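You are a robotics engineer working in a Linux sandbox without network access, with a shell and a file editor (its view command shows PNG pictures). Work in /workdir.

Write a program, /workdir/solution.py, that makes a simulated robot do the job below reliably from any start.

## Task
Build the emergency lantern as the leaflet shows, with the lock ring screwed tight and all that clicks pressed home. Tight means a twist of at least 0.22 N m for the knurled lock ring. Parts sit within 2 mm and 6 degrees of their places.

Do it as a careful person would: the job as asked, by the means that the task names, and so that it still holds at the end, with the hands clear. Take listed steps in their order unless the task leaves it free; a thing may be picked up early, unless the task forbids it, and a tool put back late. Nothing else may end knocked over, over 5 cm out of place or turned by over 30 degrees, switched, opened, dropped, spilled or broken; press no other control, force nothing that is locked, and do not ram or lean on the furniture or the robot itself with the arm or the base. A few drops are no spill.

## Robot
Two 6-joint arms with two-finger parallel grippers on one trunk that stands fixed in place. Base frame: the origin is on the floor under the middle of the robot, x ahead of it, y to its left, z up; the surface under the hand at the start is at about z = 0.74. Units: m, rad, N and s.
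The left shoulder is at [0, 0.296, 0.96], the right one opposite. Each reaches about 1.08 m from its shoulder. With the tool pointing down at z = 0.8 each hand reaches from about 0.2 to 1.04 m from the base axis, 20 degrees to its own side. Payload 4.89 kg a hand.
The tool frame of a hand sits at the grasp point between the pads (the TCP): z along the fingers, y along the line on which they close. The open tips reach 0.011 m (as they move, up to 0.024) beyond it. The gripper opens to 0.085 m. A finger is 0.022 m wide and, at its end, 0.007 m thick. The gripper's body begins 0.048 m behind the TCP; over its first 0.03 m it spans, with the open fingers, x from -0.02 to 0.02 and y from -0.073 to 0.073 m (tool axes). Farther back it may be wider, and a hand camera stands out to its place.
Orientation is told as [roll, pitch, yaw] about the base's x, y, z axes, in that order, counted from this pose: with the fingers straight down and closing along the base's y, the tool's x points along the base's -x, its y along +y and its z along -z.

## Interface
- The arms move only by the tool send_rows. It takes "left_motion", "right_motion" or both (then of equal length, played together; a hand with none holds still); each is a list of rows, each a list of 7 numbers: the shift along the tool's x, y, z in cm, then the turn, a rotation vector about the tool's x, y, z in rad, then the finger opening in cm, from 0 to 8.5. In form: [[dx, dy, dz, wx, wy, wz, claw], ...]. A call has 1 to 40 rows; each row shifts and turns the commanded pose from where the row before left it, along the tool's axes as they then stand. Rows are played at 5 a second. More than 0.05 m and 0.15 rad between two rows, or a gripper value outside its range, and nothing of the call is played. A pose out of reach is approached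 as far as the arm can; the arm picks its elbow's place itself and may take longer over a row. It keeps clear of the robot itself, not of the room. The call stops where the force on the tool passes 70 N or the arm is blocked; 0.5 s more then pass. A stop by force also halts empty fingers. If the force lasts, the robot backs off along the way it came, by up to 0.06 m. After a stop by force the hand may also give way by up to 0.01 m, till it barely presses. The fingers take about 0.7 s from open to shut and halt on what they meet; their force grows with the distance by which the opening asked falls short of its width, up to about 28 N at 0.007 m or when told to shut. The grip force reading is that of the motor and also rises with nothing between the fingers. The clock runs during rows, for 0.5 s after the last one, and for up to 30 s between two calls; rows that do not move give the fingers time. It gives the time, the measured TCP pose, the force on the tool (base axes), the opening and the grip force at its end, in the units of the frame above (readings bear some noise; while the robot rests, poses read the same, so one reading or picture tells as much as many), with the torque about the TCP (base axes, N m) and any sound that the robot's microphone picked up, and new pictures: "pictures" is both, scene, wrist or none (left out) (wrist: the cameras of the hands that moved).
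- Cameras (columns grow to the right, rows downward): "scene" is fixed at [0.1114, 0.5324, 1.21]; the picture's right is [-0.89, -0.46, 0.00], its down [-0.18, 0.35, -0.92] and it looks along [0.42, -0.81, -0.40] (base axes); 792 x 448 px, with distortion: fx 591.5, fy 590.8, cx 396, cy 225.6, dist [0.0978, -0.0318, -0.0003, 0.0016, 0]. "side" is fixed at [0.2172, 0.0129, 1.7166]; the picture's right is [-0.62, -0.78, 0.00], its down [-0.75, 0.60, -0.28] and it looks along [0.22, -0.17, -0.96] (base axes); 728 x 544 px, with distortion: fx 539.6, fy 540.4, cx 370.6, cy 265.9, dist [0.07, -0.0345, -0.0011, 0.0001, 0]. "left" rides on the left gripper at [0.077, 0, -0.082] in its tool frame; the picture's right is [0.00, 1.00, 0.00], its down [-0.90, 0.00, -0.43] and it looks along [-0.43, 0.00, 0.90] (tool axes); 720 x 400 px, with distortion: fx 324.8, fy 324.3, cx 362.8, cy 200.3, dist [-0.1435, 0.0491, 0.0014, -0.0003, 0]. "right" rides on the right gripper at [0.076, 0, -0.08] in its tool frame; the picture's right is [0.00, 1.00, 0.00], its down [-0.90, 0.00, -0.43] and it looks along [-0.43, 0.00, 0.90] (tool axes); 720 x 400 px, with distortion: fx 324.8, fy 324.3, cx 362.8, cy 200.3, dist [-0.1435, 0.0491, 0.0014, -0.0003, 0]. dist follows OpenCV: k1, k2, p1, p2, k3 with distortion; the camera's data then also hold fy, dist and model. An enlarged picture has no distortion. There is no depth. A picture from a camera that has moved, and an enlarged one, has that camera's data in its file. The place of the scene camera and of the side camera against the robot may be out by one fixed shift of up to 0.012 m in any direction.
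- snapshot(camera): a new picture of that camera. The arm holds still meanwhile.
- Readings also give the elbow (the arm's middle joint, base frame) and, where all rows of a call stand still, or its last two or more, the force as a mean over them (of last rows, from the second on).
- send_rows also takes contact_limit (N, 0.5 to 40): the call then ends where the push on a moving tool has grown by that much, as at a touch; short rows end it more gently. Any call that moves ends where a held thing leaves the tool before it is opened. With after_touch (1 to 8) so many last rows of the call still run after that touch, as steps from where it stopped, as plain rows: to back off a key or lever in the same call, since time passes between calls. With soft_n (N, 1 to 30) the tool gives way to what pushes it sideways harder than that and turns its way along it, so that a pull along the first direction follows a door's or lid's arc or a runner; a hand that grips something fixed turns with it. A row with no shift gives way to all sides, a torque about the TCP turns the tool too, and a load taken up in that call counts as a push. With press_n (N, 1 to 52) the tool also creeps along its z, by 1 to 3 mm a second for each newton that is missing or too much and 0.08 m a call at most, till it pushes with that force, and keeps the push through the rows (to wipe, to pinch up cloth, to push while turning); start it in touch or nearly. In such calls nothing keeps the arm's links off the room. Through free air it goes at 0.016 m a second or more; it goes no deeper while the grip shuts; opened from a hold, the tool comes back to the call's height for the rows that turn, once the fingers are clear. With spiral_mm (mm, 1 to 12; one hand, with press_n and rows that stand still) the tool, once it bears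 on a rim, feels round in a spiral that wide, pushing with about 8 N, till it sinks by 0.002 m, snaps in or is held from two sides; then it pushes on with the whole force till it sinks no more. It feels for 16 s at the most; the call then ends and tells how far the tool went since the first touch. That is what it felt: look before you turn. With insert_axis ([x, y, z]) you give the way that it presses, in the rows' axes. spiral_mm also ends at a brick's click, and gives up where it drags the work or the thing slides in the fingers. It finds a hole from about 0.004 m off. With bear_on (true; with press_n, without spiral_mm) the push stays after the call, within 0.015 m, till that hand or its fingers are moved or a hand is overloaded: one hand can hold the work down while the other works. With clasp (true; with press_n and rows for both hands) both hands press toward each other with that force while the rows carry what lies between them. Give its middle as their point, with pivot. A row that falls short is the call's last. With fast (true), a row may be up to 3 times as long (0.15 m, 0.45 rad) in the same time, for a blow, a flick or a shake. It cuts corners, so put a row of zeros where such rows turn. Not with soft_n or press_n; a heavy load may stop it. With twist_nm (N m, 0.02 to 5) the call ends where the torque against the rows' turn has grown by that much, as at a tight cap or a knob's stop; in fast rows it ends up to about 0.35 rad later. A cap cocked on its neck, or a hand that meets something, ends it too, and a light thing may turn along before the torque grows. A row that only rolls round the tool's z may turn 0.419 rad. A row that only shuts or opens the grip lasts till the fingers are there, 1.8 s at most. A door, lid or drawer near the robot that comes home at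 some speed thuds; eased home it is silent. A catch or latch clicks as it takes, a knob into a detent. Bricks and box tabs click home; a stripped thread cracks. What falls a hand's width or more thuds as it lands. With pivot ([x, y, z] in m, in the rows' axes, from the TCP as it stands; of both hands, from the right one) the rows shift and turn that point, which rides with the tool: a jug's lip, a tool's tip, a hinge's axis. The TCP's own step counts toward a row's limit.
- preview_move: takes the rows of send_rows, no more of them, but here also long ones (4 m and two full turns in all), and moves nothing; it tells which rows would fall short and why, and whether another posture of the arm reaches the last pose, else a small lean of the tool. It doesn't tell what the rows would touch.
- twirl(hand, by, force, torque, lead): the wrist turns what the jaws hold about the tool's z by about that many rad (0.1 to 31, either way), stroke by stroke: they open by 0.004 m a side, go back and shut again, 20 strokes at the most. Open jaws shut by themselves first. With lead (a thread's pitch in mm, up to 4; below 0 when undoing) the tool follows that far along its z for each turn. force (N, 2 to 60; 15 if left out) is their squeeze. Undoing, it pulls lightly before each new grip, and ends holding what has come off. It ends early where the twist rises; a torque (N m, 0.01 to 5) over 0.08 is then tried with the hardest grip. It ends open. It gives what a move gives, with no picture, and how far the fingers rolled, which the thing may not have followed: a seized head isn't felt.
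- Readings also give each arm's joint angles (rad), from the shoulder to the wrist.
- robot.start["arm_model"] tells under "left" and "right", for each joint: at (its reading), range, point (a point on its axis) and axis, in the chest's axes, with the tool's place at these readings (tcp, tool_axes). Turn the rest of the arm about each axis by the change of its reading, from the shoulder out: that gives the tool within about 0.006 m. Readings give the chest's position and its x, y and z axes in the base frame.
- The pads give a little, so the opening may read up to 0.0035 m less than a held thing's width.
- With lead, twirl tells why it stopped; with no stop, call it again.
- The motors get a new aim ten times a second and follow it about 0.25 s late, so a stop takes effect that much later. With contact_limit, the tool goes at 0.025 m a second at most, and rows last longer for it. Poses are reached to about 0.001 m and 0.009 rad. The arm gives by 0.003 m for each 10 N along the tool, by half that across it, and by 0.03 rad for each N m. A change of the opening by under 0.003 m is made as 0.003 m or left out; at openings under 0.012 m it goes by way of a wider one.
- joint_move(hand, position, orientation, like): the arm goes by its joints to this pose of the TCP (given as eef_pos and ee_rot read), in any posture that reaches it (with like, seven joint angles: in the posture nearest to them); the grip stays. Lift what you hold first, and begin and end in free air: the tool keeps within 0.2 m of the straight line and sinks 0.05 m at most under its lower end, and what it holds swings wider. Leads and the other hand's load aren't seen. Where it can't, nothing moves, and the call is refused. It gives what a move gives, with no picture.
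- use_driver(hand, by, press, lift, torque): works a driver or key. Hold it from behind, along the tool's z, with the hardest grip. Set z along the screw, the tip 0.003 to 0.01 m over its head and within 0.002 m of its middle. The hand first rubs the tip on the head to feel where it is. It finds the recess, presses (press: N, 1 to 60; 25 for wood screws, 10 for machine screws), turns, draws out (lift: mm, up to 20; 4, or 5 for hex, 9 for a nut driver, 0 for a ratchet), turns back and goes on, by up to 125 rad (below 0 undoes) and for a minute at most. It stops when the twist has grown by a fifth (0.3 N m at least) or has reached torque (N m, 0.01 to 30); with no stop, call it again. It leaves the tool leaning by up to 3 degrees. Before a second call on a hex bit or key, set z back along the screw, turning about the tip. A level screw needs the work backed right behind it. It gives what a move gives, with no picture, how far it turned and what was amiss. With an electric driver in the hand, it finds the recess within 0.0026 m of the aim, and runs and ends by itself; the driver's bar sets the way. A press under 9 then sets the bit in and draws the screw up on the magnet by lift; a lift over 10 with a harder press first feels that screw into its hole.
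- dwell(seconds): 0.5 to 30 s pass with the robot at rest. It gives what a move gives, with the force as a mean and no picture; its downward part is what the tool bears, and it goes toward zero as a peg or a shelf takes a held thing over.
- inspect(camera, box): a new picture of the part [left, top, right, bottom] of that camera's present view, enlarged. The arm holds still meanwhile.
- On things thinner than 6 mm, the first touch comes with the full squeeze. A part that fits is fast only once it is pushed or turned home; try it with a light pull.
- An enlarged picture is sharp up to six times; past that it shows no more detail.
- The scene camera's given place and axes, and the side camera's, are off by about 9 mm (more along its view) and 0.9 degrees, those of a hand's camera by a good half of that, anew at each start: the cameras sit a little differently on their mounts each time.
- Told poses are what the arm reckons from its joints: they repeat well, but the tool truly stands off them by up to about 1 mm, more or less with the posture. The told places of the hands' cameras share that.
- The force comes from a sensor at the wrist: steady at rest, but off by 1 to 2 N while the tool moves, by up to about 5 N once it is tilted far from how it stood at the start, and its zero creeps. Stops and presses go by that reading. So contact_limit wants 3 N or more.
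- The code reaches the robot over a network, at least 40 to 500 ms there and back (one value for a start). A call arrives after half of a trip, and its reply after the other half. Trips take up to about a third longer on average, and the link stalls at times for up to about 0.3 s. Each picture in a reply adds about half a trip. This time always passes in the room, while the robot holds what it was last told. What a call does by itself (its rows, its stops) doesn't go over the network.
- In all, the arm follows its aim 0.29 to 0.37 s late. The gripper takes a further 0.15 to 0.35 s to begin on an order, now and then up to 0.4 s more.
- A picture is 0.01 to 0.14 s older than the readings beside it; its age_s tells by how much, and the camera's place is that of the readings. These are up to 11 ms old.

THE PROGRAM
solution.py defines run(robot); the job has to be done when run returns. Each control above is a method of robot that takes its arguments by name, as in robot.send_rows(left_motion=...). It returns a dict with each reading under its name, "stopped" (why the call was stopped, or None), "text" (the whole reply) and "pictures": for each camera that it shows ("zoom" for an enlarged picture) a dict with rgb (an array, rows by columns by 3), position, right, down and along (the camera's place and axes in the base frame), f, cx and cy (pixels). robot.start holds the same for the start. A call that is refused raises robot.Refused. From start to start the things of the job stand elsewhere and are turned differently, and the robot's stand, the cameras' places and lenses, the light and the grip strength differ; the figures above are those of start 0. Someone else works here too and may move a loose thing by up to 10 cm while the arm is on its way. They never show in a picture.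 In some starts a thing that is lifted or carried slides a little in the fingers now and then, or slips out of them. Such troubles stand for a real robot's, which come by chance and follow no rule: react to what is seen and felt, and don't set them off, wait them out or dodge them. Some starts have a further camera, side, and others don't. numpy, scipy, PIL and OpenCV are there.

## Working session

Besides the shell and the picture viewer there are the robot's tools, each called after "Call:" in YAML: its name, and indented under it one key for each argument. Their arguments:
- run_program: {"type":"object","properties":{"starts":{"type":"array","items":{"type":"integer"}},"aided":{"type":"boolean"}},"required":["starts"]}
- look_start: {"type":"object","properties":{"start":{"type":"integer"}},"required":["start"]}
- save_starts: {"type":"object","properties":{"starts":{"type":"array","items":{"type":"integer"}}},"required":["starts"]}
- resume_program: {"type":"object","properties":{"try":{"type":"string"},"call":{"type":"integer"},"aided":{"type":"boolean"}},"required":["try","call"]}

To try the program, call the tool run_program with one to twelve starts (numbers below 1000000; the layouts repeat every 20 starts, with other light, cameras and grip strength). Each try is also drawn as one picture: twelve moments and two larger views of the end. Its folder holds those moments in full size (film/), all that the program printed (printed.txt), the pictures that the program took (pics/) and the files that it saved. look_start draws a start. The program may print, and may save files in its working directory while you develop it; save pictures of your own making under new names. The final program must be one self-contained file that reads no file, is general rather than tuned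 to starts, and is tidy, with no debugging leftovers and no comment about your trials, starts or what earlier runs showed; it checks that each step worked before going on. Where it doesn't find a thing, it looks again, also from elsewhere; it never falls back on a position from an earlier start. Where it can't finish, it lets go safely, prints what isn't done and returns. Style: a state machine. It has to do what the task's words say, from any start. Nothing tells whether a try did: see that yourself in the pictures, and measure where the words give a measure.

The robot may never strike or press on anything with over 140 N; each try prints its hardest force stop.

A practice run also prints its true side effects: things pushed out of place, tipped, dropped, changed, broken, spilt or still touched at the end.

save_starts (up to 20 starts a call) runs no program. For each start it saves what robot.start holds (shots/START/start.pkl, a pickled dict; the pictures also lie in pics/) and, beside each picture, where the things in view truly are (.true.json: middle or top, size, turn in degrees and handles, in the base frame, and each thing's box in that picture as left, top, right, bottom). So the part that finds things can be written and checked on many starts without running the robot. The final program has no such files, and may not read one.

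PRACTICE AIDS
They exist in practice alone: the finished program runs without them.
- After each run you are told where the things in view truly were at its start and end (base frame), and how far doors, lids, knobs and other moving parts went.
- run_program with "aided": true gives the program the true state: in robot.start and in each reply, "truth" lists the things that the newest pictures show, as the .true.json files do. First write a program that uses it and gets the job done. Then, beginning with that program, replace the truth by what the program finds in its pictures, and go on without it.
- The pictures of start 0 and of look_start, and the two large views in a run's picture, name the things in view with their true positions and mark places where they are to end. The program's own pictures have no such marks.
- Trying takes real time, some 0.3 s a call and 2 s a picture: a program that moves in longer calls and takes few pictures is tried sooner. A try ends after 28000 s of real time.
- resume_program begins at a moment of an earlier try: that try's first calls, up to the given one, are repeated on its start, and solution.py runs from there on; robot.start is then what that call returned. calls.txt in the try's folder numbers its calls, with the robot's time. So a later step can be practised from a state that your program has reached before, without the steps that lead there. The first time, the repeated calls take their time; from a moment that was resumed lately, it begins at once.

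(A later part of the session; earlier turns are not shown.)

```bash
cd /workdir; cat src/g_machine.py; cat src/b_table.py
```

```text
# ---------------------------------------------------------------- the job

class Job:
    """The state machine. Each state is a method that returns the next state."""
    PATIENCE = 9  # how often a state may be entered for the sake of one part

    def __init__(self, robot):
        self.shop = Handling(robot)
        self.bench = self.shop.bench
        self.part, self.plan, self.way, self.attempts = None, None, None, 0
        self.visits, self.trouble = Counter(), None

    def run(self, state):
        while state:
            self.visits[state.__name__, self.part] += 1
            if self.visits[state.__name__, self.part] > self.PATIENCE:
                state = self.finish
            try:
                state = state()
            except (Trouble, ValueError, LookupError, cv2.error) as trouble:
                print(f'{state.__name__}: {trouble}')
                self.trouble, state = trouble, self.recover

    def calibrate(self):
        for arm in (self.shop.left, self.shop.right):
            self.shop.calibrate(arm)
        return self.survey

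    def survey(self):
        self.shop.find_boards()
        self.shop.survey()
        return self.choose

    def choose(self):
        self.part = next((part for name, part in PARTS.items() if name not in self.bench.built), None)
        if self.part is None:
            return self.finish
        return self.locate if self.part.name in self.bench.poses else self.find

    def find(self):
        self.shop.find(self.part)
        return self.locate

    def locate(self):
        plan = self.planned()
        self.shop.locate(plan.arm if plan else self.shop.nearest(self.bench.poses[self.part.name][:3, 3]), self.part)
        return self.pick

    def planned(self):
        return Planner(self.bench, self.shop.arms, self.part).plan()

    def pick(self):
        self.plan, self.attempts = self.planned(), 0
        if not self.plan:
            raise Trouble(f'no grip takes the {self.part.name} to its seat')
        note('plan', self.plan)
        self.way = inverse(self.bench.seat(self.part)) @ self.plan.place
        self.shop.link.latched = False
        self.shop.pick(self.part, self.plan)
        return self.deliver

    def deliver(self):
        self.attempts += 1
        if self.attempts > 3:
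            self.plan.place, self.plan.room, self.plan.purpose = self.plan.origin, self.plan.gap, 'shift'
        return self.insert if self.plan.purpose == 'fit' and self.part.host else self.set_down

    def set_down(self):
        self.shop.set_down(self.plan)
        return {'fit': self.found_base, 'regrip': self.locate, 'shift': self.find}[self.plan.purpose]

    def found_base(self):
        """The chassis stands where the lantern is to be built."""
        self.shop.locate(self.plan.arm, self.part)
        T = self.bench.poses[self.part.name]
        lean, yaw = lean_and_yaw(T[:3, :3])
        if norm(lean) > 0.05 or apart(T, self.plan.place)[0] > 0.02:
            raise Trouble('the chassis does not stand in its place')
        self.bench.poses[self.part.name] = pose([*T[:2, 3], TABLE], turn(yaw * UP))
        self.bench.built.append(self.part.name)
        return self.choose

    def insert(self):
        self.shop.insert(self.plan, self.way)
        self.bench.built.append(self.part.name)
        return self.fasten

    def fasten(self):
        if self.part.press:
            self.shop.press(self.part)
        elif self.part.name == 'ring':
            self.shop.screw(self.part)
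        return self.verify

    def verify(self):
        self.shop.verify(self.plan.arm, self.part)
        return self.choose

    def recover(self):
        """Gets the hands out of the way, and decides what to look for or to do again."""
        shop, bench, part = self.shop, self.bench, self.part
        if part is None:
            return self.calibrate
        missing = self.trouble.part if isinstance(self.trouble, Missing) else None
        for arm in shop.arms:
            if arm.part and (arm.slipped or arm.part is missing):
                shop.unload(arm)
            if not arm.part and not arm.opening:
                arm.set_opening(arm.width + 5 * MM)
            if not Terrain(bench).passable(arm, arm.tool[None], 10, 0)[0]:
                shop.withdraw(arm)
        return self.find_lantern if missing not in (None, part) or part.name in bench.built else self.resume

    def find_lantern(self):
        self.shop.find_lantern()
        return self.resume

    def resume(self):
        if self.shop.holder:
            return self.deliver
        if self.part.name not in self.bench.built:
            return self.find
        return self.fasten if self.visits['fasten', self.part] < 2 else self.examine

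    def examine(self):
        """A part that has failed its checks twice is taken out again, unless a closer look shows it in its seat."""
        part = self.part
        self.bench.built.remove(part.name)
        self.shop.locate(self.plan.arm, part)
        if not self.bench.seated(part, self.bench.poses[part.name]):
            return self.pick
        print(f'The {part.name} looks seated, but has not passed its checks.')
        self.bench.built.append(part.name)
        return self.choose

    def finish(self):
        """Lets go of whatever is still held, clears the hands away, and tells what is left undone."""
        shop = self.shop
        try:
            if shop.holder:
                self.plan.place, self.plan.room, self.plan.purpose = self.plan.origin, self.plan.gap, 'shift'
                shop.set_down(self.plan)
            for arm in shop.arms if self.bench.boards else ():
                shop.park(arm)
        except Trouble as trouble:
            print(f'finish: {trouble}')
        undone = list(PARTS)[list(PARTS).index(self.part.name):] if self.part else [] if self.bench.built else list(PARTS)
        print('Not fitted: ' + ', '.join(undone) if undone else 'The lantern is built.')


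def run(robot):
    job = Job(robot)
    job.run(job.calibrate)
# ---------------------------------------------------------------- parts

SIDES = {'bottom': (0, 0, -1), 'top': (0, 0, 1), 'front': (0, -1, 0), 'back': (0, 1, 0), 'left': (-1, 0, 0), 'right': (1, 0, 0)}
FLANKS = 'front', 'back', 'left', 'right'
QUARTER_TURNS = Rotation.create_group('O').as_matrix().round()
ROUND = 0
X, Y, Z = range(3)


def lying(side, yaw):
    return turn(yaw * UP) @ turn(swing(np.array(SIDES[side], float), -UP))


@dataclass(eq=False)
class Part:
    name: str
    shape: list
    host: str = None  # the part that its seat is measured from
    seat: tuple = (0, 0, 0)
    entry: float = 0  # how far above its seat it can first touch the lantern
    zones: tuple = ()  # (axis, middle, size) of the blocks that the pads may close on
    ways: int = 1  # how many ways round it fits its seat
    rests: tuple = ('bottom',)  # the sides that it is likely to lie on
    stands: tuple = ('bottom',)  # the sides that it may be set down on
    press: tuple = None  # for a part that clicks: the height of the face to press on, and the opening that suits it
    loose: float = 0  # how far above its seat it may rest before it is pressed or screwed home
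    gap: float = 7  # how far the pads may stand off it before they close
    least_hold: float = 20  # the least area under a pad

    def __post_init__(self):
        self.mesh, self.tone = Mesh(self.shape), self.shape[0][1]
        self.seat, self.entry, self.loose, self.gap = pose(np.array(self.seat) * MM), self.entry * MM, self.loose * MM, self.gap * MM
        self.telling = 0 if self.tone in ('white', 'grey', None) else 0.6  # how far its tone tells it from the table
        self.body = Mesh([entry for entry in self.shape if entry[1]] or self.shape)
        self.size = np.ptp(self.body.points, axis=0)
        self.middle = self.size[2] / 2 * UP
        hull = ConvexHull(self.body.points)
        self.hull, self.planes = self.body.points[hull.vertices] - self.middle, hull.equations
        count = self.ways or 24
        self.symmetries = np.array([spin(2 * np.pi * k / count) for k in range(count)])
        turns = []
        for R in QUARTER_TURNS:
            if abs(abs(R) @ self.size - self.size).max() < 4.5 * MM and not any(self.same_way(R, other) for other in turns):
                turns.append(R)
        bulk = Mesh(self.shape[:1]).middle * UP
        self.lookalikes = [pose(bulk, R) @ pose(-bulk) for R in turns]

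    def same_way(self, A, B, limit=0.2):
        """Whether two rotations leave the part the same way round."""
        x, _, z = (A[:3, :3] * B[:3, :3]).sum(0)
        return min(z, {ROUND: 1, 1: x, 2: abs(x)}[self.ways]) > np.cos(limit)

    def alike(self, A, B):
        return any(self.same_way(A, T) and norm(apply(A - T, self.middle)) < 3 * MM for T in B @ self.lookalikes)

    def overlaps(self, T, things):
        """Whether one of the things, other than a stand, reaches well into the part."""
        for mesh, other in (thing for thing in things if thing[0] not in STANDS):
            cores = [mesh.middle] * (4 if mesh.radius < 0.045 else 0)
            points = apply(inverse(T) @ other, np.vstack([mesh.cloud(), *cores]))
            points = points[norm(points - self.middle) < self.mesh.radius]
            if ((points @ self.planes[:, :3].T + self.planes[:, 3]).max(1) < -3.5 * MM).sum() > 3:
                return True
        return False

    def height_lying(self, R):
        """How high its middle is over what it lies on."""
        return -((self.mesh.points - self.middle) @ R[2]).min()

    def placed(self, spot, R):
        return pose(spot + self.height_lying(R) * UP, R) @ pose(-self.middle)

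    def rest_of(self, T):
        return max(SIDES, key=lambda side: -T[2, :3] @ SIDES[side])

    def steadiness(self, R):
        """How nearly it lies on a side that it may be set down on."""
        return max(-R[2] @ SIDES[side] for side in self.stands)

    def level(self, T):
        """T's rotation with the lean taken out."""
        return turn(swing(T[:3, :3] @ SIDES[self.rest_of(T)], -UP)) @ T[:3, :3]

    @lru_cache(None)
    def level_turns(self, rests):
        """Rotations that cover the ways in which the part may lie on these sides, save those that look alike."""
        same = [T[:3, :3] for T in self.lookalikes if abs(T[:3, :3]) @ self.size @ self.size > 0.995 * self.size @ self.size]
        count = int(np.clip(self.mesh.radius / (1.5 * MM), 12, 36))
        turns = []
        for R in (lying(side, yaw) for side in rests for yaw in np.arange(2 * count) * np.pi / count):
            if not any(self.same_way(R @ alike, other, 0.02) for alike in same for other in turns):
                turns.append(R)
        return turns

    @cached_property
    def grips(self):
        """All ways to hold the part: the tool's poses in its frame, the widths held, and how poor each hold is."""
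        found = []
        for axis, middle, size in self.zones:
            middle, size = np.array(middle) * MM, np.array(size) * MM
            width, face = size[axis], np.where(np.arange(3) == axis, 0, size)
            face = (np.mgrid[:16, :16].reshape(2, -1).T / 16 - 15 / 32) @ np.delete(np.diag(face), axis, 0)
            for degrees in range(0, 360, 15):
                y = np.eye(3)[axis]
                z = turn(np.radians(degrees) * y) @ -np.eye(3)[X if axis == Z else Z]
                R = np.column_stack([np.cross(y, z), y, z])
                (u, _, v), cloud = (face @ R).T, (self.mesh.cloud(1.5 * MM) - middle) @ R
                beside = abs(cloud[:, 1]) - width / 2
                shares = [0, -0.5, 0.5] if degrees % 90 == 0 or self.ways == ROUND else np.linspace(-0.9, 0.9, 9)
                for aside in np.array(shares) * (u.max() + 4 * MM):
                    off = abs(cloud[:, 0] - aside)
                    finger, wide = (off < 12 * MM) & (beside > 0.3 * MM), off < 21 * MM
                    lanes = ((finger & (beside < self.gap + 8 * MM), -0.8 * MM), (finger & (beside < self.gap + 15 * MM), 5 * MM),
                             (wide & (beside > 0.3 * MM), 36 * MM), (wide & (beside > -5 * MM), 44 * MM), (off < 45 * MM, 52 * MM))
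                    deepest = min(v.max() + 3 * MM, *(cloud[lane, 2].min(initial=1) + room for lane, room in lanes))
                    for depth in np.arange(deepest, v.min() + 3 * MM, -max(1.3 * MM, np.ptp(v) / 16)):
                        touched = face[(abs(u - aside) < 10.5 * MM) & (v < depth - 0.3 * MM) & (v > depth - 36 * MM)]
                        if len(touched) / 256 * size.prod() / width > self.least_hold * MM ** 2:
                            spread = max(np.sqrt(touched.var(0).sum()), MM)
                            lever = norm((middle + touched.mean(0) - self.middle)[:2])
                            cost = (3 * MM / spread) ** 2 + lever / 0.06 + abs(aside) / 0.05
                            G = pose(middle + R @ [aside, 0, depth - tip_of(width)], R)
                            found += [(G @ spin(half), width, cost) for half in (0, np.pi)[:1 + (self.ways == 1)]]
        return [np.array(column) for column in zip(*found)]

    def pinches(self, T):
        """Like grips, but across any corners of the part as it lies at T: enough to shift it, though not to fit it."""
        found, heading = [], np.arctan2(*flattest(T)[1::-1])
        for yaw, lean in product(heading + np.radians(range(0, 360, 10)), np.radians(np.arange(-60, 61, 7.5))):
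            R = T[:3, :3].T @ turn(yaw * UP) @ turn([0, lean, 0]) @ TOOL_DOWN
            across, (u, y, v) = (self.mesh.points - self.middle) @ R[:, 1], ((self.body.cloud() - self.middle) @ R).T
            width = 2 * MM * np.ceil(np.ptp(across) / (2 * MM) - 0.2)
            for aside in (0, -4 * MM, 4 * MM):
                touch = max(v[(abs(u - aside) < 9.5 * MM) & (side > side.max() - 2.5 * MM)].min(initial=1) for side in (y, -y))
                for depth in np.arange(2.5, 14, 1.2) * MM if width < 0.078 and touch < 1 else ():
                    tcp = R @ [aside, (across.min() + across.max()) / 2, touch + depth - tip_of(width)]
                    found.append((pose(self.middle + tcp, R), width, (6 * MM / depth) ** 2 + abs(aside) / 0.01))
        return [np.array(column) for column in zip(*found)]


def round_part(radius, bottom, top):
    return dict(zones=((Y, (0, 0, (bottom + top) / 2), (6, 2 * radius, top - bottom)),), ways=ROUND, stands=('bottom', 'front'))


def block_zones(middle, size):
    return (X, middle, size), (Y, middle, size)


PANEL = dict(entry=30, zones=block_zones((0, 0, 16), (31, 7.2, 32)), rests=('bottom', 'front', 'back'), stands=('bottom', 'front', 'back'))
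BOARD = Part('board', [(box(270, 230, 0, 6), 'wood')], ways=2)
CASE = Part('case', [(box(138, 58, 0, 65.7, radius=9.7), 'green')], ways=2)
PARTS = {part.name: part for part in (
    Part('chassis', chassis_shape(), zones=((Y, (-26.1, 11, 18), (57.4, 25.4, 9.8)), *block_zones((36.1, 7, 21.5), (34.9, 30.8, 16.8)))),
    Part('battery', battery_shape(), 'chassis', (-26.1, 11, 13.1), 10, block_zones((0, 0, 17.9), (51.8, 19.7, 35.8)), stands=tuple(SIDES)),
    Part('card', card_shape(), 'chassis', (-26.1, -8, 13), 18,
         ((Y, (0, 0, 21), (50, 1.6, 42)), (X, (11.5, -3.05, 28.5), (11.3, 4.5, 10.8))), stands=('back',), gap=3.4, least_hold=6),
    Part('relay', relay_shape(), 'chassis', (36.1, 7, 25), 17, block_zones((0, 0, 13), (27.8, 23.7, 26)), 2, FLANKS + ('bottom',), FLANKS, (26, 0), 6),
    Part('shell', shell_shape(), 'chassis', (0, 0, 7.5), 48,
         ((Y, (0, 0, 28.9), (32, 58, 57.8)), *((Z, (0, y, 28.9), (32, 2.9, 57.8)) for y in (-27.5, 27.5))),
         stands=('bottom', 'left', 'right'), press=(57.8, 48), loose=1.5),
    Part('rocker', rocker_shape(), 'shell', (-30.15, -27.55, 26), **PANEL),
    Part('jack', jack_shape(), 'shell', (30.15, -27.55, 26), **PANEL),
    Part('deck', deck_shape(), 'shell', (0, 0, 57.8), 5,
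         ((Y, (0, 0, 4), (110, 58, 7.9)), *block_zones((-43.35, 0, 17.6), (13.8, 34.2, 19.2))), press=(16.6, 36), loose=1.5),
    Part('diode', diode_shape(), 'deck', (0, 0, 8), 9, **round_part(17.1, 0, 18)),
    Part('reflector', reflector_shape(), 'deck', (0, 0, 26), 8, **round_part(18.05, 0, 18)),
    Part('dome', dome_shape(), 'deck', (0, 0, 15), 30, **round_part(21.4, 2.5, 46)),
    Part('ring', ring_shape(), 'deck', (0, 0, 8.2), 61, **round_part(29, 0, 12), loose=4.5),
    Part('fuse', fuse_shape(), 'deck', (-43.35, 0, 22.2), 18, (*block_zones((0, 0, 10.7), (8.6, 29.1, 21.4)), (Z, (0, 0, 4.25), (4, 21, 34.3))), 2,
         ('left', 'right', 'bottom'), ('left', 'right'), (21.4, 0), 6),
    Part('knob', knob_shape(), 'deck', (42.25, 0, 10.5), 9, **round_part(8.95, 0, 14), press=(15, 0), loose=2),
    Part('handle', handle_shape(), 'deck', (0, 0, 8.1), 10, ((Y, (0, 0, 90.7), (67.3, 13.7, 11.6)), (X, (61.2, 0, 55), (7.6, 11.4, 60))), 2,
         stands=('front',), press=(97.3, 0), loose=2),
)}
EASIEST_FIRST = 'deck shell handle chassis battery card dome ring knob fuse diode relay rocker jack reflector'.split()
LAMP_PARTS = 'deck handle dome ring knob fuse diode reflector'.split()
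TWINS = {'rocker': 'jack', 'jack': 'rocker'}

# The grey stands on the right and on the left board.
STANDS = (Mesh([(solid, None) for solid in (box(35, 15.5, 6, 20, -108, -70), box(18, 14, 6, 16, 120, -61.4), box(18, 14, 6, 16, 120, 61.4))]),
          Mesh([(solid, None) for solid in (box(30, 33, 6, 19.5, -95, -72.5), box(9, 7, 6, 20, -13, -19.5), box(9, 7, 6, 20, -13, -70.5),
                                            *(socket((14.5, 39), (9.5, 34), 6, 10, 6, -95, y, 0.1) for y in (65, -5.5)))]))
```

```bash
cd /workdir; cat src/c_vision.py
```

```text
# ---------------------------------------------------------------- pictures

JOLTS = np.random.default_rng(0).normal(size=(12, 6))
ANY_TURNS = Rotation.from_quat(np.random.default_rng(0).normal(size=(1200, 4))).as_matrix()


def lookup(image, uv):
    """The image's values at pixel positions (..., 2)."""
    flat = np.asarray(uv, np.float32).reshape(-1, 2)
    padded = np.vstack([flat, np.zeros((256 - len(flat) % 256, 2), np.float32)]).reshape(-1, 256, 2)
    values = cv2.remap(image, padded, None, cv2.INTER_LINEAR, borderMode=cv2.BORDER_REPLICATE)
    return values.reshape(-1, *image.shape[2:])[:len(flat)].reshape(uv.shape[:-1] + image.shape[2:])


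def ramp(x, start, end):
    return np.clip((x - start) / (end - start), 0, 1)


def tone_share(tone, colours):
    """How well colours (logarithmic, with the table's grey as zero) agree with a tone."""
    red, green, blue = np.moveaxis(colours, -1, 0)
    light, warm, yellowish = colours.max(-1), red - green, green - blue
    plain = ramp(abs(warm), 0.3, 0.18) * ramp(abs(yellowish), 0.5, 0.3)
    return {
        'green': lambda: ramp(warm, -0.08, -0.25) * ramp(yellowish, 0.05, 0.2),
        'blue': lambda: ramp(yellowish, -0.1, -0.22),
        'red': lambda: ramp(warm, 0.16, 0.28) * ramp(warm - yellowish, -0.12, 0.02),
        'orange': lambda: ramp(warm, 0.2, 0.33) * ramp(yellowish - warm, -0.15, 0.02),
        'yellow': lambda: ramp(yellowish - abs(warm), 0.2, 0.42) * ramp(warm, 0.4, 0.28) * ramp(warm, -0.2, -0.08),
        'wood': lambda: ramp(yellowish, 0.08, 0.16) * ramp(warm, 0.03, 0.07) * ramp(warm, 0.3, 0.22) * ramp(light, -0.9, -0.6),
        'dark': lambda: ramp(light, -0.3, -0.65) * np.maximum(plain, ramp(light, -1.1, -1.4)),
        'metal': lambda: ramp(light, -0.85, -0.5) * ramp(warm, 0.3, 0.2),
        'label': lambda: ramp(light, -0.9, -0.6) * ramp(yellowish, -0.2, -0.08),
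        'grey': lambda: ramp(light, -1.1, -0.7) * ramp(abs(yellowish), 0.3, 0.15) * plain,
        'white': lambda: ramp(light, -0.6, -0.3) * ramp(abs(yellowish), 0.26, 0.14) * plain,
        None: lambda: ramp(light, -1.1, -0.7) * ramp(abs(warm), 0.35, 0.25),
    }[tone]()


class View:
    """A picture of a hand camera, with the hand's pose at the time and what it held."""

    def __init__(self, rgb, f, centre, tool, width, camera, held=()):
        self.rgb, self.f, self.centre, self.tool, self.camera = rgb, f, np.array(centre), tool, camera
        self.pose = tool @ camera.mount
        self.from_room = inverse(self.pose)
        self.hand = [(gripper_mesh(round(width / MM)), tool), *held]
        self.size = np.array(rgb.shape[1::-1])
        self.maps = {}

    @property
    def range(self):
        """How far off the table is in the middle of the picture."""
        ray = self.pose[:3, :3] @ np.r_[(self.size / 2 - self.centre) / self.f, 1]
        return (self.pose[2, 3] - TABLE) / max(-ray[2], 0.3)

    def pixels(self, points):
        return points[..., :2] / np.maximum(points[..., 2:], 1e-3) * self.f + self.centre

    def project(self, points):
        return self.pixels(apply(self.from_room, points))

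    def scale(self, point):
        """Pixels a metre at that point."""
        return self.f / max(self.from_room[2, :3] @ point + self.from_room[2, 3], 0.02)

    def inside(self, uv, margin=0):
        return ((uv > margin) & (uv < self.size - 1 - margin)).all(-1)

    def shows(self, point, radius):
        return self.inside(self.project(point), -radius * self.scale(point))

    def colours(self, blur):
        if blur not in self.maps:
            smooth = cv2.GaussianBlur(self.rgb.astype(np.float32), (0, 0), blur)
            self.maps[blur] = np.log((smooth + 12) / np.float32(self.camera.grey + 12))
        return self.maps[blur]

    def clear_of(self, things):
        """A map that is 1 where none of the things shows."""
        mask = np.ones(self.rgb.shape[:2], np.uint8)
        for corners in np.clip(self.pixels(self.faces(things)), -1e4, 1e4).round().astype(np.int32):
            cv2.fillConvexPoly(mask, corners, 0)
        mask[[0, -1]] = mask[:, [0, -1]] = 0
        return cv2.erode(mask, np.ones((7, 7), np.uint8)).astype(np.float32)

    def faces(self, things):
        """The triangles of the things that face the camera, in its frame."""
        found = [np.zeros((0, 3, 3))]
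        for mesh, T in things:
            relative = self.from_room @ T
            corners = apply(relative, mesh.points)[mesh.triangles[mesh.fronts(inverse(relative)[:3, 3])[mesh.triangle_face]]]
            found.append(corners[corners[..., 2].min(1) > 0.01])
        return np.concatenate(found)

    def depths(self, uv, faces):
        """How far ahead the nearest of the faces is at each pixel position."""
        result = np.full(len(uv), np.inf)
        if not len(uv):
            return result
        uv, corners = np.float32(uv), np.float32(self.pixels(faces))
        low, high = corners.min(1), corners.max(1)
        near = np.flatnonzero(((high > uv.min(0)) & (low < uv.max(0))).all(1))
        (u, v), (left, top), (right, bottom) = uv.T[..., None], low[near].T.copy(), high[near].T.copy()
        i, j = np.nonzero((u > left) & (u < right) & (v > top) & (v < bottom))
        spokes = corners[near[j]] - uv[i, None]
        a, b = spokes[:, [1, 2, 0]], spokes[:, [2, 0, 1]]
        shares = a[..., 0] * b[..., 1] - a[..., 1] * b[..., 0]
        area = shares.sum(1)
        within = (shares * area[:, None] >= 0).all(1) & (abs(area) > 1e-3)
        np.minimum.at(result, i[within], area[within] / (shares[within] / faces[near[j[within]], :, 2]).sum(1))
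        return result

    def hidden(self, points, faces, margin=0.4 * MM):
        """Which of the points, in the camera's frame, lie behind one of the faces."""
        return self.depths(self.pixels(points), faces) < points[:, 2] - margin

    def creases(self):
        """A map of the edges in the picture: vectors at twice the edge's angle, of length up to 1 on its crest."""
        smooth = cv2.GaussianBlur(np.float32(self.rgb), (0, 0), 1.5)
        du, dv = (cv2.Sobel(smooth, -1, *order, scale=1 / 8) for order in ((1, 0), (0, 1)))
        uu, vv, uv = ((a * b).mean(2) for a, b in ((du, du), (dv, dv), (du, dv)))
        return np.dstack([uu - vv, 2 * uv]) / (cv2.dilate(uu + vv, np.ones((5, 5), np.uint8)) + 1.5 ** 2)[..., None]

    def nearness(self, reach):
        """Eight maps, one for each direction, of how near such an edge is, less what is usual thereabouts."""
        if ('near', reach) not in self.maps:
            creases = self.creases()
            maps = [np.float32(ramp(cv2.distanceTransform(np.uint8(creases @ way < 0.72), cv2.DIST_L2, 3), reach, 0)) for way in circle(1, n=8)]
            self.maps['near', reach] = np.array([near - 0.5 * cv2.blur(near, (4 * reach + 1,) * 2) for near in maps])
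        return self.maps['near', reach]


class Edges:
    """Points along those edges of a shape that a view shows."""

    def __init__(self, view, mesh, T, blockers=(), most=400):
        self.view = view
        relative = view.from_room @ T
        corners = apply(relative, mesh.points)
        fronts = mesh.fronts(inverse(relative)[:3, 3])[mesh.sides]
        drawn = (fronts[:, 0] != fronts[:, 1]) | (mesh.sharp & fronts[:, 0])
        ends = corners[mesh.edges[drawn]]
        spans = view.pixels(ends[:, 1]) - view.pixels(ends[:, 0])
        total = np.cumsum(norm(spans))
        self.spacing = max(4, total[-1] / most)
        at = np.arange(min(self.spacing, total[-1]) / 2, total[-1], self.spacing)
        k = np.searchsorted(total, at)
        points = ends[k, 1] + (ends[k, 0] - ends[k, 1]) * ((total[k] - at) / norm(spans[k]))[:, None]
        normals = unit(spans[k]) @ [[0, -1], [1, 0]]
        aside = np.column_stack([normals, 0 * at]) * points[:, 2:] / view.f
        own, others = view.faces([(mesh, T)]), view.faces(blockers)
        seen = view.inside(view.pixels(points), 4)
        for offset, faces in ((4, others), (-4, others), (0, own)):
            seen[seen] = ~view.hidden((points + offset * aside)[seen], faces)
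        ahead, behind = (view.hidden(9 * (points + offset * aside)[seen], own) for offset in (1.5, -1.5))
        self.points = apply(inverse(relative), points[seen])
        self.normals = np.where((ahead & ~behind)[:, None], -normals[seen], normals[seen])
        self.outline = ahead != behind
        self.tone = mesh.tones[0]
        self.toned = self.outline & np.array([tone == self.tone for tone in mesh.tones])[mesh.owner[mesh.sides[drawn, 0][k][seen]]]

    def spill(self, T, pixels):
        """For each point of the outline, how much the shape's tone still shows just outside it."""
        outside = self.view.project(apply(T, self.points)) + pixels * self.normals
        return self.outline * tone_share(self.tone, lookup(self.view.colours(0.7), outside))

    def match(self, T, reach):
        """For each point, how many pixels off the likeliest step in colour lies, and how clear it is."""
        step = max(1., reach / 10)
        image = self.view.colours(round(max(0.7, 0.6 * step) * 2 + 0.6) / 2 - 0.3)
        offsets = np.arange(-np.ceil(reach / step) - 2, np.ceil(reach / step) + 2.5) * step
        lines = self.view.project(apply(T, self.points))[:, None] + self.normals[:, None] * offsets[:, None]
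        along = 1.5 * step * self.normals[:, None, ::-1] * [-1, 1]
        colours = lookup(image, np.stack([lines - along, lines, lines + along])).mean(0)
        change = norm(colours[:, 2:] - colours[:, :-2])
        before, here, after = change[:, :-2], change[:, 1:-1], change[:, 2:]
        peak = (here >= before) & (here > after)
        offsets = offsets[2:-2] + step / 2 * (before - after) / np.where(peak, before - 2 * here + after - 1e-9, -np.inf)
        clarity = peak * here ** 2 / (here ** 2 + 0.12 ** 2)
        tones = tone_share(self.tone, colours)
        tones = np.where(self.toned[:, None], 0.5 + 0.5 * tones[:, :-4] - 0.3 * tones[:, 4:], 1)
        best = np.argmax(tones * clarity * np.sqrt(np.minimum(here, 1)) * np.exp(-0.5 * (offsets / (0.6 * reach)) ** 2), 1)
        return offsets[np.arange(len(best)), best], clarity[np.arange(len(best)), best]


def fit(mesh, T, views, frame, slack, reaches, blockers=lambda view: (), expected=None):
    """Moves a shape until its edges lie on those in the pictures.

    slack says how far it may be off the expected pose, along and about the axes of frame;
    reaches say how far off an edge is looked for, round by round.
    """
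    expected = T if expected is None else expected
    change, stiffness = twist(inverse(frame) @ T @ inverse(expected) @ frame), 1 / np.square(slack)
    for reach in reaches:
        sets = [edges for edges in (Edges(view, mesh, T, blockers(view)) for view in views) if len(edges.points) > 8]
        for _ in range(3):
            matrix, pull = np.diag(stiffness), -stiffness * change
            for edges in sets:
                view, points = edges.view, apply(T, edges.points)
                scale, seen = view.scale(points.mean(0)), apply(view.from_room, points)
                pixels = max(reach * scale, 2.)
                offsets, clarity = edges.match(T, pixels)
                weights = clarity * np.maximum(0, 1 - (offsets / pixels) ** 2) ** 2 * np.where(edges.outline, 1, 0.6)
                weights *= min(1, 150 / len(points)) / (0.5 * pixels) ** 2
                slope = np.column_stack([edges.normals, -(edges.normals * seen[:, :2]).sum(1) / seen[:, 2]])
                slope = (slope * view.f / seen[:, 2:]) @ view.pose[:3, :3].T @ frame[:3, :3]
                rows = np.column_stack([slope, np.cross(apply(inverse(frame), points) - change[:3], slope)])
                # Blur makes an outline look wider or narrower; that swell is left free.
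                swell = (weights * edges.outline) @ np.column_stack([rows, offsets, edges.outline])
                share = swell[:6] / (swell[7] + 1 / (0.5 + 0.05 * MM * scale) ** 2)
                matrix += rows.T @ (rows * weights[:, None]) - np.outer(share, swell[:6])
                pull += rows.T @ (weights * offsets) - share * swell[6]
            change = change + np.linalg.solve(matrix, pull)
            T = frame @ pose(change[:3], turn(change[3:])) @ inverse(frame) @ expected
    return T


def edge_support(mesh, T, views, blockers=lambda view: (), tolerance=0.6 * MM, telling=0):
    """The shares of a shape's outline and of its inner edges that the pictures bear out, then the lengths of the two."""
    sums = np.zeros((2, 2))
    for view in views:
        edges = Edges(view, mesh, T, blockers(view))
        if len(edges.points):
            scale = view.scale(apply(T, mesh.middle))
            pixels = max(tolerance * scale, 1.3)
            offsets, clarity = edges.match(T, 1.5 * pixels)
            found = clarity * np.exp(-0.5 * (offsets / pixels) ** 2) - telling * edges.spill(T, 3 * pixels)
            sums += np.array([[found[chosen].sum(), chosen.sum()] for chosen in (edges.outline, ~edges.outline)]) * edges.spacing / scale
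    return *(sums[:, 0] / np.maximum(sums[:, 1], 1e-6)), *sums[:, 1]


def tone_support(mesh, T, views, blockers):
    """How well the pictures show the tones that the shape should show; each tone counts."""
    points, faces = mesh.spots
    sums = {}
    for view in views:
        relative = view.from_room @ T
        seen = apply(relative, points)
        slant = (unit(inverse(relative)[:3, 3] - points) * mesh.normals[faces]).sum(1)
        shown = (slant > 0.15) & view.inside(view.pixels(seen), 2)
        shown[shown] = ~view.hidden(seen[shown], view.faces([(mesh, T), *blockers(view)]), 0.03 * MM)
        for tone in set(mesh.tones) - {None}:
            chosen = shown & np.array([tone == other for other in mesh.tones])[mesh.owner[faces]]
            shares = tone_share(tone, lookup(view.colours(0.7), view.pixels(seen[chosen])))
            sums[tone] = sums.get(tone, 0) + np.array([shares @ slant[chosen], slant[chosen].sum()])
    if not sums:
        return 0.9
    good, total = np.array(list(sums.values())).T
    return np.sqrt(total) @ (good / (total + 1e-9)) / (np.sqrt(total).sum() + 1e-9)


class Imprint:
    """The edges that a part shows to the camera of the hand that holds it, to tell later whether it has slid."""

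    def __init__(self, view, thing, blockers):
        creases = view.creases()
        strength = norm(creases)
        crest = (strength > 0.55) & (strength > 0.97 * cv2.dilate(strength, np.ones((3, 3), np.uint8)))
        uv = np.argwhere(crest & (view.clear_of([thing]) == 0))[:, ::-1]
        uv = uv[::len(uv) // 600 + 1]
        around = np.array([[0, 0], [1, 0], [-1, 0], [0, 1], [0, -1]])
        own, others = (np.min([view.depths(uv + reach * step, faces) for step in around], 0)
                       for faces, reach in ((view.faces([thing]), 2.5), (view.faces(blockers), 7)))
        kept = np.flatnonzero(own < others)
        # A slide shows at the edges that run across the picture, so those come first.
< truncated lines 267-310 >
..., -0.081], turn([0, -0.4467, 0]) @ turn([0, 0, np.pi / 2]))
        self.grey = np.full(3, 160.)

    def balance(self, rgb):
        """Takes the grey from the bright, least warm part of a picture of the table."""
        colours = np.log(cv2.resize(rgb, None, fx=0.2, fy=0.2, interpolation=cv2.INTER_AREA).reshape(-1, 3) + 12.)
        colours = colours[colours.min(1) > np.percentile(colours.min(1), 45)]
        cool = colours[:, 2] - colours[:, 0]
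        low, high = np.percentile(cool, [60, 95])
        self.grey = 0.9 * np.exp(np.median(colours[(cool >= low) & (cool <= high)], 0)) - 12

    def calibrate(self, views):
        """Corrects the mount with pictures of the wide open finger pads; returns how well they fit."""
        pads, tool, frame = Mesh(pads_shape()), views[0].tool, views[0].pose
        shifts = np.mgrid[-16:17, -16:17, -26:27:2].reshape(3, -1).T * MM
        scores = np.zeros((len(shifts), 4))
        for view in views:
            edges = Edges(view, pads, tool, most=300)
            tip = edges.points[:, 2] > tip_of(WIDE_OPEN) - 3 * MM
            free = edges.outline & (tip | (abs(edges.points[:, 1]) < 44 * MM) & (edges.points[:, 2] > -20 * MM))
            points, groups = edges.points[free], np.eye(4)[(2 * tip + (edges.points[:, 1] > 0))[free]]
            uv, out = view.pixels(apply(inverse(frame) @ tool, points) + shifts[:, None]), 7 * edges.normals[free]
            light = view.colours(4).max(2)
            scores += np.clip(lookup(light, uv + out) - lookup(light, uv - out), -0.5, 0.7) @ (groups / (groups.sum(0) + 1))
        scores = scores.min(1) + scores.mean(1)
        support, found = 0, tool
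        slack, reaches = np.repeat([0.01, 0.012], 3), np.array([1.6, 0.9, 0.5, 0.3]) * MM
        for depth in np.arange(-24, 25, 4) * MM:
            shift = shifts[np.argmax(np.where(abs(shifts[:, 2] - depth) < 2.1 * MM, scores, -np.inf))]
            trial = fit(pads, pose(frame[:3, :3] @ shift) @ tool, views, frame, slack, reaches, expected=tool)
            support, found = max((support, found), (edge_support(pads, trial, views, tolerance=0.25 * MM)[0], trial), key=first)
        for jolt in JOLTS:
            trial = fit(pads, found @ pose(0.5 * MM * jolt[:3], turn(0.012 * jolt[3:])), views, frame, slack, reaches[1:], expected=tool)
            support, found = max((support, found), (edge_support(pads, trial, views, tolerance=0.25 * MM)[0], trial), key=first)
        self.mount = inverse(found) @ frame
        return support


# ---------------------------------------------------------------- finding parts

class Search:
    """Looks for one part in a set of views, among things whose places are known."""

    def __init__(self, part, views, others, coarseness=1):
        self.part, self.views, self.others = part, views, others
        self.grid = coarseness * np.clip(0.06 * part.mesh.radius, 2.4 * MM, 8 * MM)

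    def blockers(self, view):
        return [thing for thing in view.hand + self.others if thing[0] is not self.part.mesh]

    @cached_property
    def layers(self):
        """For each view: its colours with the part's tone as a fourth channel, and where nothing known is in the way."""
        found = []
        for view in self.views:
            blur = float(np.clip(round(view.f / view.range * self.grid * 0.7) / 2, 1, 5))
            colours = view.colours(blur)
            found.append((view, np.dstack([colours, tone_share(self.part.tone, colours)]), view.clear_of(self.blockers(view))))
        return found

    def outline_scores(self, R, centres, layers):
        """How well the part's outline shows with its middle at each of the centres, which lie close together."""
        good, total = np.zeros(len(centres)), np.full(len(centres), 12.)
        middle = centres.mean(0)
        for view, layer, clear in layers:
            hull = cv2.convexHull(view.project(self.part.hull @ R.T + middle).astype(np.float32))[:, 0]
            spans = np.vstack([hull[1:], hull[:1]]) - hull
            ends = np.cumsum(norm(spans))
            at = np.arange(0.5, 30, dtype=np.float32) / 30 * ends[-1]
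            k = np.searchsorted(ends, at)
            along = unit(spans[k])
            shifts = np.float32(view.project(centres) - view.project(middle))
            points = (hull[k] + spans[k] - along * (ends[k] - at)[:, None]).ravel() + np.tile(shifts, 30)
            out = np.float32(along[:, ::-1] * [1, -1] * 0.7 * self.grid * view.scale(middle)).ravel()
            inner, outer, seen = (cv2.remap(image, uv.reshape(-1, 30, 2), None, cv2.INTER_NEAREST)
                                  for image, uv in ((layer, points - out), (layer, points + out), (clear, points)))
            change = cv2.transform(np.square(inner - outer), np.array([[1., 1, 1, 0]]))
            good += (seen * change / (change + 0.04) * (0.15 + 0.85 * inner[..., 3]) * (1 - self.part.telling * outer[..., 3])).sum(1)
            total += seen.sum(1)
        return good / total

    def edge_scores(self, R, centres, layers):
        """The same by all of its edges and their directions alone, for a part that is as grey as the table."""
        good, total = np.zeros(len(centres)), np.full(len(centres), 30.)
        middle = centres.mean(0)
        T = pose(middle, R) @ pose(-self.part.middle)
        for view, _, clear in layers:
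            edges = Edges(view, self.part.mesh, T, most=130)
            uv = view.project(apply(T, edges.points)) + (view.project(centres) - view.project(middle))[:, None]
            u, v = np.clip(uv + 0.5, 0, view.size - 1).astype(int).T
            ways = np.round(np.arctan2(*edges.normals.T[::-1]) * 8 / np.pi).astype(int)[:, None] % 8
            seen = clear[v, u] * np.where(edges.outline, 1.5, 0.7)[:, None]
            good += (seen * view.nearness(int(1.3 * self.grid * view.f / view.range))[ways, v, u]).sum(0)
            total += seen.sum(0)
        return 1.5 * good / total

    def scores(self, *arguments):
        return (self.outline_scores if self.part.telling else self.edge_scores)(*arguments)

    def layers_at(self, point):
        return [entry for entry in self.layers if entry[0].shows(point, 0.5 * self.part.mesh.radius)]

    def likely_cells(self, cells):
        """Those of a grid of places where the part's tone shows in most views."""
        present = np.zeros(cells.shape[:2], np.float32)
        for height in self.part.size[2] * np.array([0.15, 0.5, 0.95]):
            sums = np.zeros((2, *present.shape))
            for view, layer, clear in self.layers:
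                uv = view.project(cells + height * UP)
                sums += lookup(clear, uv) * np.array([lookup(layer, uv)[..., 3], np.ones(present.shape)])
            present = np.maximum(present, sums[0] / (sums[1] + 0.3))
        gap = int(norm(self.part.mesh.cloud()[:, :2]).min() / self.grid) + 2
        return cv2.dilate(np.uint8(present > 0.55 - self.part.telling / 4), np.ones((2 * gap + 1, 2 * gap + 1), np.uint8)) > 0

    def guesses(self, low, high, ground, rests, count):
        """The best (score, rotation, middle) of the part lying level anywhere in an area."""
        x, y = np.meshgrid(np.arange(low[0], high[0], self.grid), np.arange(low[1], high[1], self.grid))
        cells = np.dstack([x, y, np.full(x.shape, ground)])
        cells = cells[self.likely_cells(cells)]
        tiles = (cells[:, :2] - low[:2]) // (25 * self.grid) @ [1, 100]
        found = []
        for tile in np.unique(tiles):
            layers = self.layers_at(cells[tiles == tile].mean(0) + self.part.middle)
            for R in self.part.level_turns(rests):
                centres = cells[tiles == tile] + self.part.height_lying(R) * UP
                scores = self.scores(R, centres, layers)
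                found.append((scores.max(), R, centres[np.argmax(scores)]))
        kept = []
        for guess in sorted(found, key=first, reverse=True):
            near = [other for other in kept if norm(other[2] - guess[2]) < 0.6 * self.part.mesh.radius]
            if len(kept) < count and len(near) < 3 and all(np.trace(other[1].T @ guess[1]) < 2.8 for other in near):
                kept.append(guess)
        return kept

    def nudged(self, guess):
        """Improves a guess by leaning, turning and shifting it in small steps."""
        shifts = np.mgrid[-2:3, -2:3, -1:2].reshape(3, -1).T * 1.5 * MM
        step = min(0.12, 4 * MM / self.part.mesh.radius)
        layers = self.layers_at(guess[2])
        for _ in range(4):
            _, R, middle = before = guess
            for change in np.vstack([np.zeros(3), np.eye(3), -np.eye(3)]) * step:
                scores = self.scores(turn(change) @ R, middle + shifts, layers)
                guess = max(guess, (scores.max() - 0.002, turn(change) @ R, middle + shifts[np.argmax(scores)]), key=first)
            if guess is before:
                break
        return guess

    def judged(self, T):
        """(score, T): how well the pictures bear out the part at T."""
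        mesh, views = self.part.mesh, self.showing(T)
        outline, inner, length, _ = edge_support(mesh, T, views, self.blockers, telling=self.part.telling)
        lowest = apply(T, mesh.points)[:, 2].min()
        likely = ramp(length, 0, 5 * mesh.radius) * ramp(lowest, TABLE - 15 * MM, TABLE - 3 * MM)
        likely *= 1 if self.part.rest_of(T) in self.part.rests else 0.92
        return likely * (0.6 * outline + 0.4 * inner) * (0.1 + 0.9 * tone_support(mesh, T, views, self.blockers)), T

    def outline(self, T):
        return edge_support(self.part.mesh, T, self.views, self.blockers)[0]

    def showing(self, T):
        return [view for view in self.views if view.shows(apply(T, self.part.middle), 0.6 * self.part.mesh.radius)]

    def fitted(self, T, reaches=(2.5, 1.3, 0.7), slack=np.repeat([4 * MM, 0.1], 3)):
        frame = pose(apply(T, self.part.middle))
        return self.judged(fit(self.part.mesh, T, self.showing(T), frame, slack, np.array(reaches) * MM, self.blockers))

    def turned_right(self, T, rests=tuple(SIDES), bias=0.03):
        """(score, T) for the likeliest of the ways round that look alike from afar; the way that T is round has a bias."""
        trials, ranks = [self.fitted(T @ alike) for alike in self.part.lookalikes if self.part.rest_of(T @ alike) in rests], []
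        for score, trial in trials:
            outline, inner, length, more = edge_support(self.part.mesh, trial, self.showing(trial), self.blockers, 0.35 * MM)
            ranks.append(score + outline + (inner - 0.35) * more / (length + MM) + bias * self.part.same_way(T, trial, 0.5))
        return trials[np.argmax(ranks)] if trials else (0, T)

    def levelled(self, T):
        """The part lying level on the table or on a board, about where T has it."""
        middle = apply(T, self.part.middle)
        return [self.part.placed(np.r_[middle[:2], height], self.part.level(T)) for height in (TABLE, BOARD_TOP)]

    def polished(self, best):
        """Fits again from poses close by, as a fit can catch on the wrong one of two parallel edges."""
        part, angle = self.part, min(0.12, 2.5 * MM / self.part.mesh.radius)
        for jolt in JOLTS[:8]:
            T = best[1] @ pose(part.middle + MM * jolt[:3], turn(angle * jolt[3:])) @ pose(-part.middle)
            best = max(best, self.fitted(T, (1.8, 1, 0.6)), key=first)
        score, T = self.turned_right(best[1])
        best = best if part.same_way(T, best[1], 0.5) and score < best[0] else (score, T)
        level = [self.fitted(T, (2, 1, 0.6), [4 * MM, 4 * MM, 2 * MM, 0.003, 0.003, 0.08]) for T in self.levelled(best[1])]
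        return max([best] + [(score + 0.025, T) for score, T in level], key=first)

    def refined(self, guesses, rests, most):
        """Fits the part to some of the guesses; gives (score, T) for each, the best first."""
        part, found, tried = self.part, [(0, None)], []
        for score, R, middle, (_, unturned, unmoved) in sorted(((*self.nudged(guess), guess) for guess in guesses), key=first, reverse=True):
            starts = [pose(at, turned) @ pose(-part.middle) for at, turned in ((middle, R), (unmoved, unturned))]
            if len(tried) == most or score < 0.7 * found[0][0] or any(part.alike(starts[0], T) for T in tried):
                continue
            tried.append(starts[0])
            score, T = max((self.fitted(T, (3, 1.5)) for T in starts), key=first)
            if score > 0.45 * found[0][0]:
                score, T = self.turned_right(T, rests)
            found = sorted(found + [(score * (0.5 if part.overlaps(T, self.others) else 1), T)], key=first, reverse=True)
        return found

    def within(self, low, high, rests, ground=TABLE + 4 * MM):
        """The sightings (score, T) of the part lying about level in an area, the best first."""
        return self.refined(self.guesses(low, high, ground, rests, 12), rests, 7)

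    def around(self, point):
        """The best (score, T) close to a point, with the part lying or leaning any way."""
        part, coarse = self.part, Search(self.part, self.views, self.others, 1.8 if self.part.telling else 1.2)
        cells, layers = point + np.mgrid[-4:5, -4:5, -4:5].reshape(3, -1).T * coarse.grid, coarse.layers_at(point)
        guesses, kept = [], []
        for R in [*part.level_turns(tuple(SIDES)), *ANY_TURNS[:400 if part.ways == ROUND else None]]:
            scores = coarse.scores(R, cells, layers) * ramp(cells[:, 2] - part.height_lying(R), TABLE - 8 * MM, TABLE)
            guesses.append((scores.max(), R, cells[np.argmax(scores)]))
        for guess in sorted(guesses, key=first, reverse=True):
            if len(kept) < 20 and not any(part.same_way(guess[1], other[1], 0.25) for other in kept):
                kept.append(guess)
        return self.refined([(0, *coarse.nudged(guess)[1:]) for guess in kept], tuple(SIDES), 8)[0]


def boards_in(views):
    """The poses of the two wooden parts boards, the right one first, or None."""
    step = 5 * MM
    x, y = np.mgrid[0.2:1.2:step, -0.8:0.6:step]
    cells = np.dstack([x, y, np.full(x.shape, BOARD_TOP)])
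    wood = np.max([lookup(tone_share('wood', view.colours(1.5)), view.project(cells)) * view.inside(view.project(cells))
                   for view in views], 0).astype(np.float32)
    yaws, scores = np.arange(-0.5, 0.51, 0.025), []
    for yaw in yaws:
        beyond = (abs(np.moveaxis(np.mgrid[-42:43, -42:43], 0, -1) * step @ turn(yaw * UP)[:2, :2]) - BOARD.size[:2] / 2).max(-1)
        kernel = np.select([beyond < 0, beyond < 0.025], [1, -1]) / (beyond < 0).sum()
        scores.append(cv2.filter2D(wood, -1, kernel, borderType=cv2.BORDER_CONSTANT))
    scores, boards = np.array(scores), []
    while len(boards) < 2 and scores.max() > 0.4:
        k, i, j = np.unravel_index(np.argmax(scores), scores.shape)
        boards.append(pose([x[i, j], y[i, j], TABLE], turn(yaws[k] * UP)))
        scores[:, norm(cells - cells[i, j]) < 0.25] = 0
    return sorted(boards, key=lambda T: T[1, 3]) if len(boards) == 2 else None
```

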